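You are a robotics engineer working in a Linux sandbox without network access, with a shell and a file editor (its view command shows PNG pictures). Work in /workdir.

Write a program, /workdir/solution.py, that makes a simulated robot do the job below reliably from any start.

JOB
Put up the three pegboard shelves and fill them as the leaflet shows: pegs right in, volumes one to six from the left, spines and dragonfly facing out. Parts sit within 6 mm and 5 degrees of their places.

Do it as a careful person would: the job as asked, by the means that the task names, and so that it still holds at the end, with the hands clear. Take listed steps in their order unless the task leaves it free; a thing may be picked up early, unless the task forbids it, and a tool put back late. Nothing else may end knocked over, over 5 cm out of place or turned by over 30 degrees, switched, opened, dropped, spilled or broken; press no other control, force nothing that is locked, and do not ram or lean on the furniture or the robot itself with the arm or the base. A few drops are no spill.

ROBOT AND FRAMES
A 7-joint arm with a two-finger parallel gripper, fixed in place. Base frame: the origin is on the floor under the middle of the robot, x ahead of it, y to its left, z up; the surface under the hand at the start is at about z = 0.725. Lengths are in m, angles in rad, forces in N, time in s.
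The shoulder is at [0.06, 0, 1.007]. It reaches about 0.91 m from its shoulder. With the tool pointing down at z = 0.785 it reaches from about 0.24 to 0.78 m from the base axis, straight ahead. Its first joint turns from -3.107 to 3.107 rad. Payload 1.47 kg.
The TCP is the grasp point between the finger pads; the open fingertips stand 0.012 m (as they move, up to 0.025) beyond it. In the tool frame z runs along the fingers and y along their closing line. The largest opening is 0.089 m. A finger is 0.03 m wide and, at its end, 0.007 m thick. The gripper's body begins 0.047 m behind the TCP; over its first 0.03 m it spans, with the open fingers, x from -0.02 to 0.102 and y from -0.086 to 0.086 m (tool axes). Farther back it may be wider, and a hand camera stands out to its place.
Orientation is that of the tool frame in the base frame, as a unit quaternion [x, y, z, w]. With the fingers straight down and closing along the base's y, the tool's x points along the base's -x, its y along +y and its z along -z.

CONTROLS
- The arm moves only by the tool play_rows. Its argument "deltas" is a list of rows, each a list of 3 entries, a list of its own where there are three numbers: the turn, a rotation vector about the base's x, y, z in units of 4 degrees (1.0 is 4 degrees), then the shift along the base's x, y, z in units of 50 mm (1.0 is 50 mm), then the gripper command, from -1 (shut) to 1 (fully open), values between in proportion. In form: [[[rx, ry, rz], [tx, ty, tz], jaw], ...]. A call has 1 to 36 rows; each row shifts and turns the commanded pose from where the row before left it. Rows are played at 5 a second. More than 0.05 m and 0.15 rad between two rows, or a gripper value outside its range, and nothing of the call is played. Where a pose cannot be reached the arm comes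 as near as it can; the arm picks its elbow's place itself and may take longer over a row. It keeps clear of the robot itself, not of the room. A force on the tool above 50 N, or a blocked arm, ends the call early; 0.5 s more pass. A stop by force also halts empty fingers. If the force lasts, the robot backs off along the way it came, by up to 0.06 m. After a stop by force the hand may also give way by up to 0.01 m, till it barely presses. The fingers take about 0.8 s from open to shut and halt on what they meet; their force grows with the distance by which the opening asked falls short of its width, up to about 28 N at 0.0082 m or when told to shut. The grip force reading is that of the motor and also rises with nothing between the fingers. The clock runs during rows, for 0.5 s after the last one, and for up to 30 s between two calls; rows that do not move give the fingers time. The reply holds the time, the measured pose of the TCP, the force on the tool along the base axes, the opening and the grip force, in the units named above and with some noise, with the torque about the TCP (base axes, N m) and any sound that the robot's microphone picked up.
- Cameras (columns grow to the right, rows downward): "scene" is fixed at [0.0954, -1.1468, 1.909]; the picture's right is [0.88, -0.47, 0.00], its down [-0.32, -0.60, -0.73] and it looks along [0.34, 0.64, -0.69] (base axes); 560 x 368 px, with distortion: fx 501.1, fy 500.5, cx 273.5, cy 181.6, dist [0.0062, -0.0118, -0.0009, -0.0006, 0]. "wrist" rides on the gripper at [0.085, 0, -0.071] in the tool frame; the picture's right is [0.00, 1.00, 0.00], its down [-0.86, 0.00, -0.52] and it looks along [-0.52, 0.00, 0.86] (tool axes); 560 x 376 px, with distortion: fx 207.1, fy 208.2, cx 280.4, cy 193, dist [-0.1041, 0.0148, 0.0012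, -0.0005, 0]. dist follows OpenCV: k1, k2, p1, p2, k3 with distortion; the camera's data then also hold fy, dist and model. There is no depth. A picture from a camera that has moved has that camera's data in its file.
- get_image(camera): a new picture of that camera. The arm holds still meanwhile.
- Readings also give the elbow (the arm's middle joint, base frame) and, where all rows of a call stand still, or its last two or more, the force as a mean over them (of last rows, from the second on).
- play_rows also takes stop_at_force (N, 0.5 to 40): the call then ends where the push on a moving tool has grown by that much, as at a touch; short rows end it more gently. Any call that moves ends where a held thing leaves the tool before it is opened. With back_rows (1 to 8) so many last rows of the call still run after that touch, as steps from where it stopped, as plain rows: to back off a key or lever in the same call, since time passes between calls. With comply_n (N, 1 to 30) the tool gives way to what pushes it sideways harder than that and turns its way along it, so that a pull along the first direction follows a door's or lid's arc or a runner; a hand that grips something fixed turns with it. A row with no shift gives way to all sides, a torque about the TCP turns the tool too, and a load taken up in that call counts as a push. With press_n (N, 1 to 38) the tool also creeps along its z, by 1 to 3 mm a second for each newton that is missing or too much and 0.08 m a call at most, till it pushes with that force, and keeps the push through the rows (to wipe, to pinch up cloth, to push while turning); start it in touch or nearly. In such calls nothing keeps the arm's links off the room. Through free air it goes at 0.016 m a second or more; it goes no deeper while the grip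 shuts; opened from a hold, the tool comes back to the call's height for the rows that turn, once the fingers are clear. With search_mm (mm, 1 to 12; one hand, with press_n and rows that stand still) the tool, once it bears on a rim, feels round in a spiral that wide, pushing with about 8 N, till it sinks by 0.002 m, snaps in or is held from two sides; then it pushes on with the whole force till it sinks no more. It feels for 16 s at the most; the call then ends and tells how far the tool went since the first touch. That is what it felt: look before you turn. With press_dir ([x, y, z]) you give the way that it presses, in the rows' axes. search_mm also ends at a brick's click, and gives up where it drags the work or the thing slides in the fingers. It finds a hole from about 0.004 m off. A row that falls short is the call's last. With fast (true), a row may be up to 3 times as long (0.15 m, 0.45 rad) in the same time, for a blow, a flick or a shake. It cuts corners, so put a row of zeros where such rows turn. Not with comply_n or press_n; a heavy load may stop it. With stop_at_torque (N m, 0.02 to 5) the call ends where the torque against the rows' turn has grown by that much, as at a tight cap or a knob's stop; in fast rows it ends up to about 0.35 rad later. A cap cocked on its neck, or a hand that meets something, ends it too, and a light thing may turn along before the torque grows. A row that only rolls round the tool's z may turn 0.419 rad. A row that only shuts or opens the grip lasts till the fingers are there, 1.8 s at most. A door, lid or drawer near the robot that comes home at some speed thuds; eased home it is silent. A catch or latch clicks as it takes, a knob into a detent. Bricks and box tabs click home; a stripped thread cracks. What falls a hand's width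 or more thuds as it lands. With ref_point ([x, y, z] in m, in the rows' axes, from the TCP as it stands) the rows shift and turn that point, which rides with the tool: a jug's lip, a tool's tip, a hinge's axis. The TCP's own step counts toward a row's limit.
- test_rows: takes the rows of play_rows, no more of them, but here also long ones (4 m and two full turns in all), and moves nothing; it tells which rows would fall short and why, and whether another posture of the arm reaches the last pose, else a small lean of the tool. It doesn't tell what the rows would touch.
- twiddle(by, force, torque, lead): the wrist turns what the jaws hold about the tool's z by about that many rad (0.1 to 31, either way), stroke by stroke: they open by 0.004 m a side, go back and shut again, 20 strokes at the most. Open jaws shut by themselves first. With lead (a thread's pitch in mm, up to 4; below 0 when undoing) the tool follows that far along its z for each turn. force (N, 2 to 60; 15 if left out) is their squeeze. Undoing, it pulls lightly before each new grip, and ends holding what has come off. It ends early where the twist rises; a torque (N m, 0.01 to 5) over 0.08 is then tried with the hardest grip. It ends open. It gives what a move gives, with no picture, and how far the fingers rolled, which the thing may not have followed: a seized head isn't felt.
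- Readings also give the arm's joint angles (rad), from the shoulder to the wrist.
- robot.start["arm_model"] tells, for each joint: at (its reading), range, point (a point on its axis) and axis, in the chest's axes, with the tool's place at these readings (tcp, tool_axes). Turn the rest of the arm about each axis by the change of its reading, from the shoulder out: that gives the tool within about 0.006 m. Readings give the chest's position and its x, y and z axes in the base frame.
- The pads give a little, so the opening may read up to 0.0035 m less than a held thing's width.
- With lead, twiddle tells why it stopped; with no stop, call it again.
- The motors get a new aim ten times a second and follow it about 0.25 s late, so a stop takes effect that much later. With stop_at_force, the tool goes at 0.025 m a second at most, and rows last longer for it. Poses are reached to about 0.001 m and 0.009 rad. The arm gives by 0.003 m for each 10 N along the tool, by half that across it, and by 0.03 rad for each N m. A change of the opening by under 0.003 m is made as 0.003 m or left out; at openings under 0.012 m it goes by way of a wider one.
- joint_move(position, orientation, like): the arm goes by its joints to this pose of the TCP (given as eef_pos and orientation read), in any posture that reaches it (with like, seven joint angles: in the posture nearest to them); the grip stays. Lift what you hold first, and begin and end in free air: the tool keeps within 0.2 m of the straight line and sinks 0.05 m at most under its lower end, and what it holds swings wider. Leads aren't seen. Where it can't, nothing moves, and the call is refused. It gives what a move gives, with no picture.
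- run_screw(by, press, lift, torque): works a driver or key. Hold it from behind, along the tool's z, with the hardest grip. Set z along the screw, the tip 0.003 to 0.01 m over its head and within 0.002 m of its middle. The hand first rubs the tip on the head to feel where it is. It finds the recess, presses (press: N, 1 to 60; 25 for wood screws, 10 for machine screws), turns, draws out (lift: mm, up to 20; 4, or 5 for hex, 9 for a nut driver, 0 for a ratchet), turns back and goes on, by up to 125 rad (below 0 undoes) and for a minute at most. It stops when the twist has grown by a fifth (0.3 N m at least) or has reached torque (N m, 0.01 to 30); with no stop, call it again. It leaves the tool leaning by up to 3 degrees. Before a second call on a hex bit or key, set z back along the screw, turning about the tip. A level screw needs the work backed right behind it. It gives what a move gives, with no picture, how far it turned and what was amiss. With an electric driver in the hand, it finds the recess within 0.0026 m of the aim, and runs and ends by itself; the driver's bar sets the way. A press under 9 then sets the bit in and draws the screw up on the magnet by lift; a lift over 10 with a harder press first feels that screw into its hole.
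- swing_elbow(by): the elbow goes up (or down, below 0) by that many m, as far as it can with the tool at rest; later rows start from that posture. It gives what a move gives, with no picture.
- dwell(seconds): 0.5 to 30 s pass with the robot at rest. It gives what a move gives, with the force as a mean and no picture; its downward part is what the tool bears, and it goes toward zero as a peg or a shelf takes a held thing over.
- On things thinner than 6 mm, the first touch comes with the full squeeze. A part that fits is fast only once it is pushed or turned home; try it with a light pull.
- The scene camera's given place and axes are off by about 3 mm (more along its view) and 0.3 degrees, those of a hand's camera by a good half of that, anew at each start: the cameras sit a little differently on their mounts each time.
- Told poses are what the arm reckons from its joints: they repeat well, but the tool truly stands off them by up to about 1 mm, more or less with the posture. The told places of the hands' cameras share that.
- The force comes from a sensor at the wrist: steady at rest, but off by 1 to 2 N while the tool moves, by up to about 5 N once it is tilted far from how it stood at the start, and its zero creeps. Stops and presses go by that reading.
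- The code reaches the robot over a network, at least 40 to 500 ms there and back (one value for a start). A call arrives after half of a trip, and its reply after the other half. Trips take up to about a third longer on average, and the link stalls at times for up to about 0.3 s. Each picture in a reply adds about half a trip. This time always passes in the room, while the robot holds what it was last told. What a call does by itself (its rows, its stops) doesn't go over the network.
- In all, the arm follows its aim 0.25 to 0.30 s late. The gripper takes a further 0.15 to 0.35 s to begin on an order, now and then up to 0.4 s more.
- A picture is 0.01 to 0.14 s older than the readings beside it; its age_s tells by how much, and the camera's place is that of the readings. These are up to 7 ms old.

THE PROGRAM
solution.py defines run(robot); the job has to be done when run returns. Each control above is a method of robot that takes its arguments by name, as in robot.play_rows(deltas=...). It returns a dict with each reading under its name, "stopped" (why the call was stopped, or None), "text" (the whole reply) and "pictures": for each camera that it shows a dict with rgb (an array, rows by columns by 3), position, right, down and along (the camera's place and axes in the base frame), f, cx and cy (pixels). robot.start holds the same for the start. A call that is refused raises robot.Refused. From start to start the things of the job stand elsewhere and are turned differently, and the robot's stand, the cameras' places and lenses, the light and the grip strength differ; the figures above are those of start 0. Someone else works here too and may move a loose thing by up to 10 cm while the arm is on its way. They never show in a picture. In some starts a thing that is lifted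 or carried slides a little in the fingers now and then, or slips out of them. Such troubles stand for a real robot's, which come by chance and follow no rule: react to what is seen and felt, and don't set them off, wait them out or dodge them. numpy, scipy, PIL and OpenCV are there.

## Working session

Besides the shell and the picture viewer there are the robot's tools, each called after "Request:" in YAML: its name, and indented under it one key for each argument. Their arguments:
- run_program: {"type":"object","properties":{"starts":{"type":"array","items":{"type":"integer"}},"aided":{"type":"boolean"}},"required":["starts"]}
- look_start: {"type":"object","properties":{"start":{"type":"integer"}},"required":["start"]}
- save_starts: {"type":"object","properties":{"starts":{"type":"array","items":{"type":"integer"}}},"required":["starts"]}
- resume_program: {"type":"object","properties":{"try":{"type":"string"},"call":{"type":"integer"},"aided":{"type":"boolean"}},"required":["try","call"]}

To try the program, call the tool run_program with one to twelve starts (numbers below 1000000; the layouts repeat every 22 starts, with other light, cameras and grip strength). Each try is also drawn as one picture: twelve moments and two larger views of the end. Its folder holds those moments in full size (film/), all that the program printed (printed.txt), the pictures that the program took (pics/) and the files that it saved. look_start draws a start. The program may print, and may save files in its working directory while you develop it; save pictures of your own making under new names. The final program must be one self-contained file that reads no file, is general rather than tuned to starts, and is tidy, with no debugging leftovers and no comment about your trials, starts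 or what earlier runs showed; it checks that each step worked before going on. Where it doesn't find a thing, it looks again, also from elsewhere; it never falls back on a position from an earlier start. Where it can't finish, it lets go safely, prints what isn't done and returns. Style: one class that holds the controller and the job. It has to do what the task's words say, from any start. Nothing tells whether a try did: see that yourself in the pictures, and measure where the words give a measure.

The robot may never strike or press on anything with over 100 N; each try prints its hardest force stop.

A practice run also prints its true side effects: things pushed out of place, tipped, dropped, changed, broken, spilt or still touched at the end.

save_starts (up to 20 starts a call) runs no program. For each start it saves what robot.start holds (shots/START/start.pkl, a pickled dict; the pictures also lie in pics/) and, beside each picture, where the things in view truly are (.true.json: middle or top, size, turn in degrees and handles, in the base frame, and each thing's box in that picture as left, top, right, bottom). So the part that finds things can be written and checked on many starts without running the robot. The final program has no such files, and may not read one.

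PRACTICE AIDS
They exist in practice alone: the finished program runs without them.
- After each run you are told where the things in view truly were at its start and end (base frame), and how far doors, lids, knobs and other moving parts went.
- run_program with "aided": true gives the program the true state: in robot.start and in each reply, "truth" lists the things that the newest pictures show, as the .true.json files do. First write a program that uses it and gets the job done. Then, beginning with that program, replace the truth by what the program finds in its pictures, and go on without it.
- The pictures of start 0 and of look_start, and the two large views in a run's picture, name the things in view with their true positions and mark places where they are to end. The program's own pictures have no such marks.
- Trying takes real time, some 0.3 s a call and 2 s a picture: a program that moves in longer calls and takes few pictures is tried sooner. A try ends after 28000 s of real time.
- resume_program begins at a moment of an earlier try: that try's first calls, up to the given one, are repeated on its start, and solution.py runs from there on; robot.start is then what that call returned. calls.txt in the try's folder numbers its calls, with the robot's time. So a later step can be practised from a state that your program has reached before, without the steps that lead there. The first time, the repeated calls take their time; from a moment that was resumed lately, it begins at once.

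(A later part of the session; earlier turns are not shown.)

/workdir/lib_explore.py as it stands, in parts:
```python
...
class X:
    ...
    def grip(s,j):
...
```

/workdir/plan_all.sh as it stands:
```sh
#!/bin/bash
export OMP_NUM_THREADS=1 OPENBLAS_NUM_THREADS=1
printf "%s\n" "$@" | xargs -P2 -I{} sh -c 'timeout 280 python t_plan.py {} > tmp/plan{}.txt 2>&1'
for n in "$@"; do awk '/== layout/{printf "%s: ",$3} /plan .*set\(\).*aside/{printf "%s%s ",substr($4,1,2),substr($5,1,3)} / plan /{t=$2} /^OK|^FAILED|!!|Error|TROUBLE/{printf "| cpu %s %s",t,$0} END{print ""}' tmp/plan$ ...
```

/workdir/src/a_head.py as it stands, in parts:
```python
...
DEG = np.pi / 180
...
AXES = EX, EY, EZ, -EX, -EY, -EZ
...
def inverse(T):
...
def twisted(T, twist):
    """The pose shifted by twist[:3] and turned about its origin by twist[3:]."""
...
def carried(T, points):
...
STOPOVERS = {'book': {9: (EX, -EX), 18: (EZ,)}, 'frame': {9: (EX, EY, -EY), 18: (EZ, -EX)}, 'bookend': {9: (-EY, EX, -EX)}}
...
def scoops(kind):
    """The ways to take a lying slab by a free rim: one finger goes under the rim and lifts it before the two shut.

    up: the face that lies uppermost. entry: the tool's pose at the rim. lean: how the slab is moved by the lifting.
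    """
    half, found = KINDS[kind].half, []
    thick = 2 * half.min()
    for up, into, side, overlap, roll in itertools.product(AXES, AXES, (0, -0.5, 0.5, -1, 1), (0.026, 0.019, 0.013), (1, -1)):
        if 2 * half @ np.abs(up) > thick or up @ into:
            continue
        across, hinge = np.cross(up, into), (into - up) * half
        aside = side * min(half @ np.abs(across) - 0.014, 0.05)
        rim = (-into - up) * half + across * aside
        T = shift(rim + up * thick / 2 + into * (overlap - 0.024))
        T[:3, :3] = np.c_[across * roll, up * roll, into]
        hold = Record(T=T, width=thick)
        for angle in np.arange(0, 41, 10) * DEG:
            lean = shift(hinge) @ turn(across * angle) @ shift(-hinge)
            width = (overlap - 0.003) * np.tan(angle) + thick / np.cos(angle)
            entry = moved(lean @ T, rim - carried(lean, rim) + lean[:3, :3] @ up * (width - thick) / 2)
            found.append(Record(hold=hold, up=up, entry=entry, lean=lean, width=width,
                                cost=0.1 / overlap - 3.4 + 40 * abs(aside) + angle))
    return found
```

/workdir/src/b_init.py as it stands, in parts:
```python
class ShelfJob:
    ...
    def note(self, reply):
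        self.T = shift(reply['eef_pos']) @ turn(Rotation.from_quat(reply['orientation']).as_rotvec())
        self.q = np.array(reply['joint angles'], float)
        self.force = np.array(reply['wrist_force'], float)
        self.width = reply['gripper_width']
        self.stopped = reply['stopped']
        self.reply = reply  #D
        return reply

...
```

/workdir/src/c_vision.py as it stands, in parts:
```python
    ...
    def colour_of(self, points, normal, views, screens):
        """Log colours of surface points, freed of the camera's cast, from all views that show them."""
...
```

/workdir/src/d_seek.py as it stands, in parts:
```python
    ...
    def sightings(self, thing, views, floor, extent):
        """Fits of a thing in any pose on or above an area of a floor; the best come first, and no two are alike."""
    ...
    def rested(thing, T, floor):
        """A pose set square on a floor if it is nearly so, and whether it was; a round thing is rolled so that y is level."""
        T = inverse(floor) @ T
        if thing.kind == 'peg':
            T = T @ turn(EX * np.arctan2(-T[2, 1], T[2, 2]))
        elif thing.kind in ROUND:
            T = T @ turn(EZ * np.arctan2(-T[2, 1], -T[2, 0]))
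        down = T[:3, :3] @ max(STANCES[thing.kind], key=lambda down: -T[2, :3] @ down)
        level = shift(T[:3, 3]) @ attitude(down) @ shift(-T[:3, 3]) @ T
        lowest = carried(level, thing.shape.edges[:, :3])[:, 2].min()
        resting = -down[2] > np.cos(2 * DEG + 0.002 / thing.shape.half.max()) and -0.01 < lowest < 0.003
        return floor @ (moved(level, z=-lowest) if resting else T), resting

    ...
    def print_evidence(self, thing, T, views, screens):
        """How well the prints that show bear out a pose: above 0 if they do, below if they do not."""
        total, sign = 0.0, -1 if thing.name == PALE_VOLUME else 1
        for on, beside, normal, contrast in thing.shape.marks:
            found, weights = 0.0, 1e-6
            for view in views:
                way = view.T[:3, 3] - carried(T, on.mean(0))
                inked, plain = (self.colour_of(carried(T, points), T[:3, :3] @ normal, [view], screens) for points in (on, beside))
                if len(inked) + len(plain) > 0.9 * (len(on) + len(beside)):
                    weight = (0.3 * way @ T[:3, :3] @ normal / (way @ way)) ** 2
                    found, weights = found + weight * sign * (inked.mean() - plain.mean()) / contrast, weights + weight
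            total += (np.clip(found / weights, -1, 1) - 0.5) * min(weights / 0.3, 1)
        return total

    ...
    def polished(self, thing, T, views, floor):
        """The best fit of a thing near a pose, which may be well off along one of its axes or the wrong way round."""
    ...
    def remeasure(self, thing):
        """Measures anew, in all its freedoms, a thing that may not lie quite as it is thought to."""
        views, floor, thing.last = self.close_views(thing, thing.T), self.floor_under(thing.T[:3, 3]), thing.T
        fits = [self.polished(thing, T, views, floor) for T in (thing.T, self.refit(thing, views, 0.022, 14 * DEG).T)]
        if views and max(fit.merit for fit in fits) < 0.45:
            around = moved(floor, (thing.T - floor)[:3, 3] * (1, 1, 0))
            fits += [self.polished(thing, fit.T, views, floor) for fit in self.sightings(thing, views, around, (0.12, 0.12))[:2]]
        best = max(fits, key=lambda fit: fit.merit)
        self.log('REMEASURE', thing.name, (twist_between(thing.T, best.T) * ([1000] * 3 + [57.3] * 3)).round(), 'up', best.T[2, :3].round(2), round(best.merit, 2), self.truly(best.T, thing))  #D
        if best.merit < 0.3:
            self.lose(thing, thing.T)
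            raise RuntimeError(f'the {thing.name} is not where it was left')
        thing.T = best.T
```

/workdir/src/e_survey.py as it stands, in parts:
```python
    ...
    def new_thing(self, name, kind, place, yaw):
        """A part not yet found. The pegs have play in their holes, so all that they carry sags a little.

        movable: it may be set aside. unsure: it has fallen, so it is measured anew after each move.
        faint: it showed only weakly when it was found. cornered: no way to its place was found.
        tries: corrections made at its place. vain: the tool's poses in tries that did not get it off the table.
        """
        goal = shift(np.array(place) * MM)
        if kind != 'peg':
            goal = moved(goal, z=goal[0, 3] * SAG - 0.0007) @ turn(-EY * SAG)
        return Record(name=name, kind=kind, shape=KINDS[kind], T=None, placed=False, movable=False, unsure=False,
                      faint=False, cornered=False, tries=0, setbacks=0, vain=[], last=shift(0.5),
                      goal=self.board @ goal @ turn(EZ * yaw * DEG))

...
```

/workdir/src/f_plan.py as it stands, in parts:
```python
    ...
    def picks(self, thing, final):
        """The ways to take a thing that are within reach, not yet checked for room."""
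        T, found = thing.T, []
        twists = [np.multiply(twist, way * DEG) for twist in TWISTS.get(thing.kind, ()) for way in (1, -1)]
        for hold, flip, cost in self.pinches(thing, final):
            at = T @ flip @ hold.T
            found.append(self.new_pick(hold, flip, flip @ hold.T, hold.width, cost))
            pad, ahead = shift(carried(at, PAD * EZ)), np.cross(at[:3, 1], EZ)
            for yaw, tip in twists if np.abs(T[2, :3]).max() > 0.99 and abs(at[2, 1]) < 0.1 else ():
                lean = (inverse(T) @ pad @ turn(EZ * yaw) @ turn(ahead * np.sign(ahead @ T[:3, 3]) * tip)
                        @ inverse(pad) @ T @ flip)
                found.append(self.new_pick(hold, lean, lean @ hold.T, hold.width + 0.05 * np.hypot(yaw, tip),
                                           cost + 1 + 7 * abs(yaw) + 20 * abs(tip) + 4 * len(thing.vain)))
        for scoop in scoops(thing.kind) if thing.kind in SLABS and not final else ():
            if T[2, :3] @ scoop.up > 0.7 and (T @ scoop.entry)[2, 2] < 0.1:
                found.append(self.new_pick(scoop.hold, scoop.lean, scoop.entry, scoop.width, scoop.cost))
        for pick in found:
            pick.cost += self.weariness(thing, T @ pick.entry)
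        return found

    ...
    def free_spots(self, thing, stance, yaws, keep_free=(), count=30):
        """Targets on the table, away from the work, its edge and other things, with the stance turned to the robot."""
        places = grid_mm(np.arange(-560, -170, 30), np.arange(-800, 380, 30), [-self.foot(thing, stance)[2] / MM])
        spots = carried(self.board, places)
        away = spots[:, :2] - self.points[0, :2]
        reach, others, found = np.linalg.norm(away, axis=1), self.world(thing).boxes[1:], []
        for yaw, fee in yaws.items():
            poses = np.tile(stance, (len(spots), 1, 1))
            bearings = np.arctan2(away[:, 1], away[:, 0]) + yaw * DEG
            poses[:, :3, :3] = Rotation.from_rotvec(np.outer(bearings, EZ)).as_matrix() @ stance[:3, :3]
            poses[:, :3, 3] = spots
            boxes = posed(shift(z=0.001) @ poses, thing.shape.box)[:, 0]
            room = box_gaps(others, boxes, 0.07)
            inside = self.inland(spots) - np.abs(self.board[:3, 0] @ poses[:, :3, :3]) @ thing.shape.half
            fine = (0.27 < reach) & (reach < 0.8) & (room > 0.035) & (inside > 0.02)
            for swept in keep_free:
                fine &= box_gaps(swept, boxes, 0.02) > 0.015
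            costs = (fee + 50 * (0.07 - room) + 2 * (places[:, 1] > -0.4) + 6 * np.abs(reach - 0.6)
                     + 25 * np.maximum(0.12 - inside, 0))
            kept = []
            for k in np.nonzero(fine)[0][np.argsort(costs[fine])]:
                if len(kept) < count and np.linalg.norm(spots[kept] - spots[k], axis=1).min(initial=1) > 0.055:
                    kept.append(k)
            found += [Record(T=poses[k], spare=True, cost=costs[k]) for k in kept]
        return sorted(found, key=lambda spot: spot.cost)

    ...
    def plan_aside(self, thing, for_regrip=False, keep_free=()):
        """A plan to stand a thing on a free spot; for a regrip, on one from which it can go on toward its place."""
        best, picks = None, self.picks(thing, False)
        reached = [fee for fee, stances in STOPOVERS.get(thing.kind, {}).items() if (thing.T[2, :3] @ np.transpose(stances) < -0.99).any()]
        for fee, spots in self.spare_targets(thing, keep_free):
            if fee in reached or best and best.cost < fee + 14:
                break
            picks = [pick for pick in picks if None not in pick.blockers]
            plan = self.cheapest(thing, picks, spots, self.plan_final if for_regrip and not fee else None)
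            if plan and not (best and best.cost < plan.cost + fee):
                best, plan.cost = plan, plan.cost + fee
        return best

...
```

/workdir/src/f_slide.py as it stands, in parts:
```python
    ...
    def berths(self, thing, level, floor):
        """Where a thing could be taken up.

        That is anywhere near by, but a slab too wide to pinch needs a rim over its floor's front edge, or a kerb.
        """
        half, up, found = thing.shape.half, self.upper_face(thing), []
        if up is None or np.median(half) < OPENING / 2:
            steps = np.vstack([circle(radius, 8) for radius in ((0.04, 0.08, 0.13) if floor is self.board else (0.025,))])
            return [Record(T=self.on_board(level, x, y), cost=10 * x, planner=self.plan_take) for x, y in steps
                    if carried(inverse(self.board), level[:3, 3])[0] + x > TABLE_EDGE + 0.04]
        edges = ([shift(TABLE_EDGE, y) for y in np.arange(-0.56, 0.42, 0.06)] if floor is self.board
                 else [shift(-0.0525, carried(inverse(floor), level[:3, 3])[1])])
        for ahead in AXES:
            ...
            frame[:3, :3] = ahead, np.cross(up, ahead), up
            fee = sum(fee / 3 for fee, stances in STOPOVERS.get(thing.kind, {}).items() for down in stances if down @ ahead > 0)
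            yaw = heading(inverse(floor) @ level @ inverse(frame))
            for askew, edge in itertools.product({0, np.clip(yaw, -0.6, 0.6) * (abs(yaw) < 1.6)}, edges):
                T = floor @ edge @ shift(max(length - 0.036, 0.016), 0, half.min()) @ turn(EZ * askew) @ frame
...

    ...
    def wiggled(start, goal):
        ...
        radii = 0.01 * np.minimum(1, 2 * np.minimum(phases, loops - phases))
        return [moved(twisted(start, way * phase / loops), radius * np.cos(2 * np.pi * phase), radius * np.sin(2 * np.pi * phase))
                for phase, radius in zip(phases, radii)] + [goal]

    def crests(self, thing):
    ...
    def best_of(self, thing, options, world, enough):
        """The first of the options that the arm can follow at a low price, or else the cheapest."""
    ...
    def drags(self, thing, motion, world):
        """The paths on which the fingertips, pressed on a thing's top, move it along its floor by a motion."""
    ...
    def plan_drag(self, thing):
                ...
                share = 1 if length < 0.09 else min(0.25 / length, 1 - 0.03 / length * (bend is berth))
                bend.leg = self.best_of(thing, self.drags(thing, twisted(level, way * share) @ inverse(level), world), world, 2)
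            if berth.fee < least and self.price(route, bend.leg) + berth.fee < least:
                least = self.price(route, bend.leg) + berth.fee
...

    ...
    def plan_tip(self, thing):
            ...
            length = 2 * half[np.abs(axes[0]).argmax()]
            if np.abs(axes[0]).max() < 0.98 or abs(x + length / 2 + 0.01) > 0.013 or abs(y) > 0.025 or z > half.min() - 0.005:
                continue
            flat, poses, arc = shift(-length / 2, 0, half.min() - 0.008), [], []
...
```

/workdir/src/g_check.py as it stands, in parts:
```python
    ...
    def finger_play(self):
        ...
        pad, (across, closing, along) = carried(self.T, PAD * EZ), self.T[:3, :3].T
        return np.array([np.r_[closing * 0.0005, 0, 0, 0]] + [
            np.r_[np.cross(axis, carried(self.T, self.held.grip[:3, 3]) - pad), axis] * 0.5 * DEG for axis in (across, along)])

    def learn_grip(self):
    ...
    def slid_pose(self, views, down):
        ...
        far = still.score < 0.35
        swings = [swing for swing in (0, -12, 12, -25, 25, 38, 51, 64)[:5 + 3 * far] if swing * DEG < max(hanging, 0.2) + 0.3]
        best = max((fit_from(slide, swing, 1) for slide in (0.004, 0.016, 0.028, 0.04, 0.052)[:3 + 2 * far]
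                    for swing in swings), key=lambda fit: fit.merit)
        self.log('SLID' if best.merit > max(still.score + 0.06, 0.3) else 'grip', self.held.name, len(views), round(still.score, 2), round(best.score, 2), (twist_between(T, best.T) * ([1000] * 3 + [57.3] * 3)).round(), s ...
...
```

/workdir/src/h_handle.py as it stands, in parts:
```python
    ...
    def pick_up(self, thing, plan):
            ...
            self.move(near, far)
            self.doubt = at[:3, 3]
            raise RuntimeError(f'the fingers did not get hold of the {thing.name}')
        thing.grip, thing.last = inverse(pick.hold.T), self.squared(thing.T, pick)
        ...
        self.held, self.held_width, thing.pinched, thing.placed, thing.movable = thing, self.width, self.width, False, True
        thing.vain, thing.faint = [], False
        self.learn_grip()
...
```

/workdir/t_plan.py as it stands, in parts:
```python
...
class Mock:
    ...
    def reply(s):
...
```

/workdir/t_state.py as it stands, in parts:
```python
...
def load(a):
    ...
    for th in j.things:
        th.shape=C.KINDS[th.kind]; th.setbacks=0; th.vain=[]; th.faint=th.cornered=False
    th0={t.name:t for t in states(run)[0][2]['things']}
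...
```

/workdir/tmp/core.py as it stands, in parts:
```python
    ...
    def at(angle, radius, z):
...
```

```bash
cd /workdir && sed -i 's/+ 25 \* np.maximum(0.12 - inside, 0))/+ 350 * np.maximum(0.17 - inside, 0) ** 2)/' src/f_plan.py && python - <<'EOF'
def sub(f,a,b):
    s=open(f).read(); assert s.count(a)==1,(f,a,s.count(a)); open(f,'w').write(s.replace(a,b))
sub('src/a_head.py',"""    for up, into, side, overlap, roll in itertools.product(AXES, AXES, (0, -0.5, 0.5, -1, 1), (0.026, 0.019, 0.013), (1, -1)):
""","""    sides, overlaps = (0, -0.5, 0.5, -1, 1), (0.026, 0.019, 0.013)
    for up, into, side, overlap, roll in itertools.product(AXES, AXES, sides, overlaps, (1, -1)):
""")
sub('src/d_seek.py','''"""A pose set square on a floor if it is nearly so, and whether it was; a round thing is rolled so that y is level."""''','''"""A pose set square on a floor if it is nearly so, and whether it was; a round thing is rolled to a level y."""''')
sub('src/d_seek.py',"""                inked, plain = (self.colour_of(carried(T, points), T[:3, :3] @ normal, [view], screens) for points in (on, beside))
""","""                inked, plain = (self.colour_of(carried(T, points), T[:3, :3] @ normal, [view], screens)
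                                for points in (on, beside))
""")
sub('src/d_seek.py',"""            fits += [self.polished(thing, fit.T, views, floor) for fit in self.sightings(thing, views, around, (0.12, 0.12))[:2]]
""","""            fits += [self.polished(thing, fit.T, views, floor)
                     for fit in self.sightings(thing, views, around, (0.12, 0.12))[:2]]
""")
sub('src/f_plan.py',"""        reached = [fee for fee, stances in STOPOVERS.get(thing.kind, {}).items() if (thing.T[2, :3] @ np.transpose(stances) < -0.99).any()]
""","""        reached = [fee for fee, stances in STOPOVERS.get(thing.kind, {}).items()
                   if (np.array(stances) @ thing.T[2, :3] < -0.99).any()]
""")
sub('src/f_slide.py',"""            fee = sum(fee / 3 for fee, stances in STOPOVERS.get(thing.kind, {}).items() for down in stances if down @ ahead > 0)
""","""            fee = sum(fee / 3 for fee, stances in STOPOVERS.get(thing.kind, {}).items()
                      for down in stances if down @ ahead > 0)
""")
sub('src/f_slide.py',"""radius * np.cos(2 * np.pi * phase), radius * np.sin(2 * np.pi * phase))
""","""radius * np.cos(2 * np.pi * phase),
                      radius * np.sin(2 * np.pi * phase))
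""")
sub('src/f_slide.py',"""                bend.leg = self.best_of(thing, self.drags(thing, twisted(level, way * share) @ inverse(level), world), world, 2)
""","""                motion = twisted(level, way * share) @ inverse(level)
                bend.leg = self.best_of(thing, self.drags(thing, motion, world), world, 2)
""")
sub('src/f_slide.py',"""            if np.abs(axes[0]).max() < 0.98 or abs(x + length / 2 + 0.01) > 0.013 or abs(y) > 0.025 or z > half.min() - 0.005:
""","""            if (np.abs(axes[0]).max() < 0.98 or abs(x + length / 2 + 0.01) > 0.013 or abs(y) > 0.025
                    or z > half.min() - 0.005):
""")
sub('src/g_check.py',"""        return np.array([np.r_[closing * 0.0005, 0, 0, 0]] + [
            np.r_[np.cross(axis, carried(self.T, self.held.grip[:3, 3]) - pad), axis] * 0.5 * DEG for axis in (across, along)])
""","""        arm = carried(self.T, self.held.grip[:3, 3]) - pad
        return np.array([np.r_[closing * 0.0005, 0, 0, 0]]
                        + [np.r_[np.cross(axis, arm), axis] * 0.5 * DEG for axis in (across, along)])
""")
sub('src/g_check.py',"""        swings = [swing for swing in (0, -12, 12, -25, 25, 38, 51, 64)[:5 + 3 * far] if swing * DEG < max(hanging, 0.2) + 0.3]
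""","""        swings = [swing for swing in (0, -12, 12, -25, 25, 38, 51, 64)[:5 + 3 * far]
                  if swing * DEG < max(hanging, 0.2) + 0.3]
""")
sub('src/b_init.py',"        self.force = np.array(reply['wrist_force'], float)\n","        self.force = np.array(reply['wrist_force'], float)  #D\n")
EOF
grep -n "weight" src/c_vision.py | cut -c1-170; timeout 500 ./plan_all.sh 6 11 16 18 19 3 2>&1 | cut -c1-200; for n in 6 11 16; do grep " plan .*set().*aside" tmp/plan$n.txt | sed -E 's/.*set\(\), ([0-9.]+), (\[[^]]*\]).*/\1\2/' | tr -d ' ' | tr '\n' ' '; echo; done
```

```text
81:        weight = np.minimum(np.linalg.norm(run, axis=1) / 0.6, 1)
101:        return Record(index=np.nonzero(ok)[0], points=points, pull=across * scale[:, None], weight=weight,
111:    def settle(rates, place, value, weight, step, blurs, prior=0.05):
117:            trust = weight * total / (total + 0.3)
135:            place, value, weight = (np.concatenate([getattr(peaks, key) for peaks in sets])
136:                                    for key in ('place', 'value', 'weight'))
144:                -0.5 * ((bins - place[some, :, None]) / blur[some, None, None]) ** 2)).max(1) * weight[some, None]
147:            step = self.settle(rates, place, value, weight, step, [blur[:, None]] * 2 + [0.8] * 4)
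149:            score = (value * np.exp(-0.5 * (miss / 0.8) ** 2)).max(1) @ weight / (weight.sum() + 10)
150:            result = Record(T=twisted(result.T, step @ span), score=score, count=weight.sum())
191:            place, value, weight = (np.concatenate([getattr(peaks, key) for peaks in sets])
192:                                    for key in ('place', 'value', 'weight'))
193:            step = self.settle(rates, place + (rates @ step)[:, None], value, weight, step, blurs, prior=6.0)
6: vo4 vo1 vo6 va | cpu 11 !!jointmove vase| cpu 11 !!jointmove vase| cpu 11 !!jointmove vase| cpu 11 !!jointmove vasepl vo3 loboa fr vo5 leboo | cpu 78 OK 1124 605
11: vo1 vo3 vo5 vo6 va loboa pl | cpu 32 !!jointmove long board| cpu 32 !!jointmove long board| cpu 32 !!jointmove long boardvo4 leboo | cpu 75 OK 1082 587
16: vo4 vo6 leboo vo1 vo3 riboo loboa vo2 | cpu 80 853 82 TROUBLE the arm found no way there fr | cpu 94 OK 1087 589
18: vo1 vo3 vo6 pl va loboa vo5 leboo | cpu 44 507 47 TROUBLE the arm found no way there | cpu 51 !!jointmove left bookend| cpu 51 !!jointmove left bookendriboo | cpu 73 OK 1097 592
19: vo1 vo5 leboo vo3 riboo vo3 | cpu 54 !!jointmove volume 6| cpu 54 !!jointmove volume 6| cpu 63 OK 1004 540
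3: vo2 vo3 pl leboo vo5 loboa vo1 | cpu 46 !!jointmove left bookend| cpu 46 !!jointmove left bookend| cpu 67 OK 1036 559
3.3[0.406,-0.49] 3.7[0.526,-0.49] 2.6[0.346,-0.58] 16.9[0.286,-0.7] 4.8[0.586,0.29] 6.2[0.496,-0.58] 8.8[0.436,0.17] 7.1[0.616,-0.55] 6.4[0.406,-0.37] 7.9[0.436,0.29] 
2.9[0.375,-0.52] 6.6[0.345,-0.639] 5.2[0.465,-0.55] 4.6[0.585,-0.55] 5.2[0.616,0.17] 7.6[0.586,0.32] 6.3[0.406,0.05] 5.3[0.405,-0.25] 9.7[0.285,-0.519] 
2.9[0.406,-0.49] 5.7[0.346,-0.58] 12.2[0.616,0.32] 6.0[0.556,-0.58] 4.9[0.466,-0.61] 5.0[0.376,-0.22] 8.9[0.466,0.14] 6.6[0.436,-0.4] 1.3[0.406,-0.49] 
```

```bash
cd /workdir && grep -B2 -A2 "TROUBLE" tmp/plan16.txt tmp/plan18.txt | cut -c1-150 | head -14; sed -i 's/+ 350 \* np.maximum(0.17 - inside, 0) \*\* 2)/+ 35 * np.maximum(0.12 - inside, 0))/' src/f_plan.py; timeout 560 ./plan_all.sh 3 11 16 18 19 17 5 8 9 2 2>&1 | cut -c1-200
```

```text
tmp/plan16.txt-848 80 plan right bookend (set(), 14.1, [0.743, -0.17], '', [0.0, 0.0, -14.0], 'straight', [-0.0, -0.0, 1.0], 0.028, [17.0, -1.0, -6.0]
tmp/plan16.txt-the arm found no way there
tmp/plan16.txt:853 82 TROUBLE the arm found no way there 
tmp/plan16.txt-853 85 plan right bookend (set(), 19.0, [0.743, -0.17], '', [0.0, 0.0, 26.0], 'straight', [-0.0, -0.0, 1.0], 0.039, [17.0, -1.0, -6.0],
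tmp/plan16.txt-921 87 plan plant (set(), 1.6, [0.763, -0.29], '', [0.0, 0.0, 160.0], 'straight', [0.0, 0.0, 1.0], 0.016, [-7.0, 0.0, 0.0], [-0.77, 0.2
--
tmp/plan18.txt-501 44 plan left bookend (set(), 8.9, [0.761, 0.042], '', [0.0, 0.0, -26.0], 'straight', [0.0, 0.0, 1.0], 0.039, [-17.0, -1.0, 2.0], [0
tmp/plan18.txt-the arm found no way there
tmp/plan18.txt:507 47 TROUBLE the arm found no way there 
tmp/plan18.txt-507 51 plan left bookend (set(), 18.7, [0.761, 0.042], '', [0.0, 0.0, 14.0], 'straight', [0.0, 0.0, 1.0], 0.028, [-17.0, -1.0, 2.0], [0
tmp/plan18.txt-!!jointmove left bookend
3: vo3 pl leboo vo5 loboa vo1 vo6 | cpu 68 OK 1060 567
11: vo1 vo3 vo5 vo6 va loboa pl vo4 leboo | cpu 66 OK 1089 584
16: vo6 leboo | cpu 35 !!jointmove left bookend| cpu 35 !!jointmove left bookend| cpu 35 !!jointmove left bookend| cpu 35 !!jointmove left bookendvo1 vo3 riboo loboa vo5 vo1 fr | cpu 89 OK 1092 589
18: vo1 vo3 vo6 pl va loboa vo5 leboo | cpu 34 !!jointmove left bookend| cpu 34 !!jointmove left bookendriboo | cpu 55 OK 1087 583
19: vo1 vo5 leboo vo3 riboo | cpu 47 !!jointmove volume 6| cpu 47 !!jointmove volume 6| cpu 47 !!jointmove volume 6| cpu 47 !!jointmove volume 6| cpu 54 OK 983 527
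17: vo3 leboo vo1 vo4 vo5 va loboa vo5 vo1 vo2 riboo | cpu 58 OK 1077 597
5: vo1 vo3 fr pl loboa vo4 va riboo | cpu 63 OK 1035 563
8: vo3 vo4 vo5 vo1 loboa vo1 leboo | cpu 52 OK 1016 550
9: vo3 vo5 vo4 loboa pl vo1 leboo vo2 fr | cpu 67 OK 999 544
2: vo1 vo2 vo6 pl vo3 fr vo5 va riboo | cpu 54 OK 1080 583
```

```bash
cd /workdir && python - <<'EOF'
def sub(f,a,b):
    s=open(f).read(); assert s.count(a)==1,(f,a,s.count(a)); open(f,'w').write(s.replace(a,b))
sub('src/f_plan.py',"+ 4 * len(thing.vain)))","+ 4 * thing.misses))")
sub('src/h_handle.py',"            self.doubt = at[:3, 3]\n","            self.doubt, thing.misses = at[:3, 3], thing.misses + 1\n")
sub('src/h_handle.py',"thing.vain, thing.faint = [], False","thing.vain, thing.misses, thing.faint = [], 0, False")
sub('src/e_survey.py',"tries=0, setbacks=0,","tries=0, misses=0, setbacks=0,")
sub('src/e_survey.py',"        tries: corrections made at its place. vain: the tool's poses in tries that did not get it off the table.\n","        tries: corrections made at its place. misses: grasps that did not hold since it was last lifted.\n        vain: the tool's poses in all that has been tried on it since then.\n")
EOF
sed -i 's/th.faint=th.cornered=False/th.faint=th.cornered=False; th.misses=0/' t_state.py; timeout 300 ./plan_all.sh 1 7 2>&1 | cut -c1-200; python build.py final; python t_lint.py; python build.py; cp -r src old/src_v2h
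```

```text
1: vo1 vo3 vo4 vo5 pl vo5 vo2 | cpu 44 OK 1022 551
7: vo1 vo2 vo3 vo4 leboo pl vo5 leboo | cpu 63 OK 1044 564
2737 lines
unused arg check_arm thing
unused arg check_onward world
field never read weight 973
long lines []
['            print(trouble)', "        print('Not done: ' + ', '.join(undone) if undone else 'All parts are in their places.')"]
classes ['ShelfJob']
2812 lines
```

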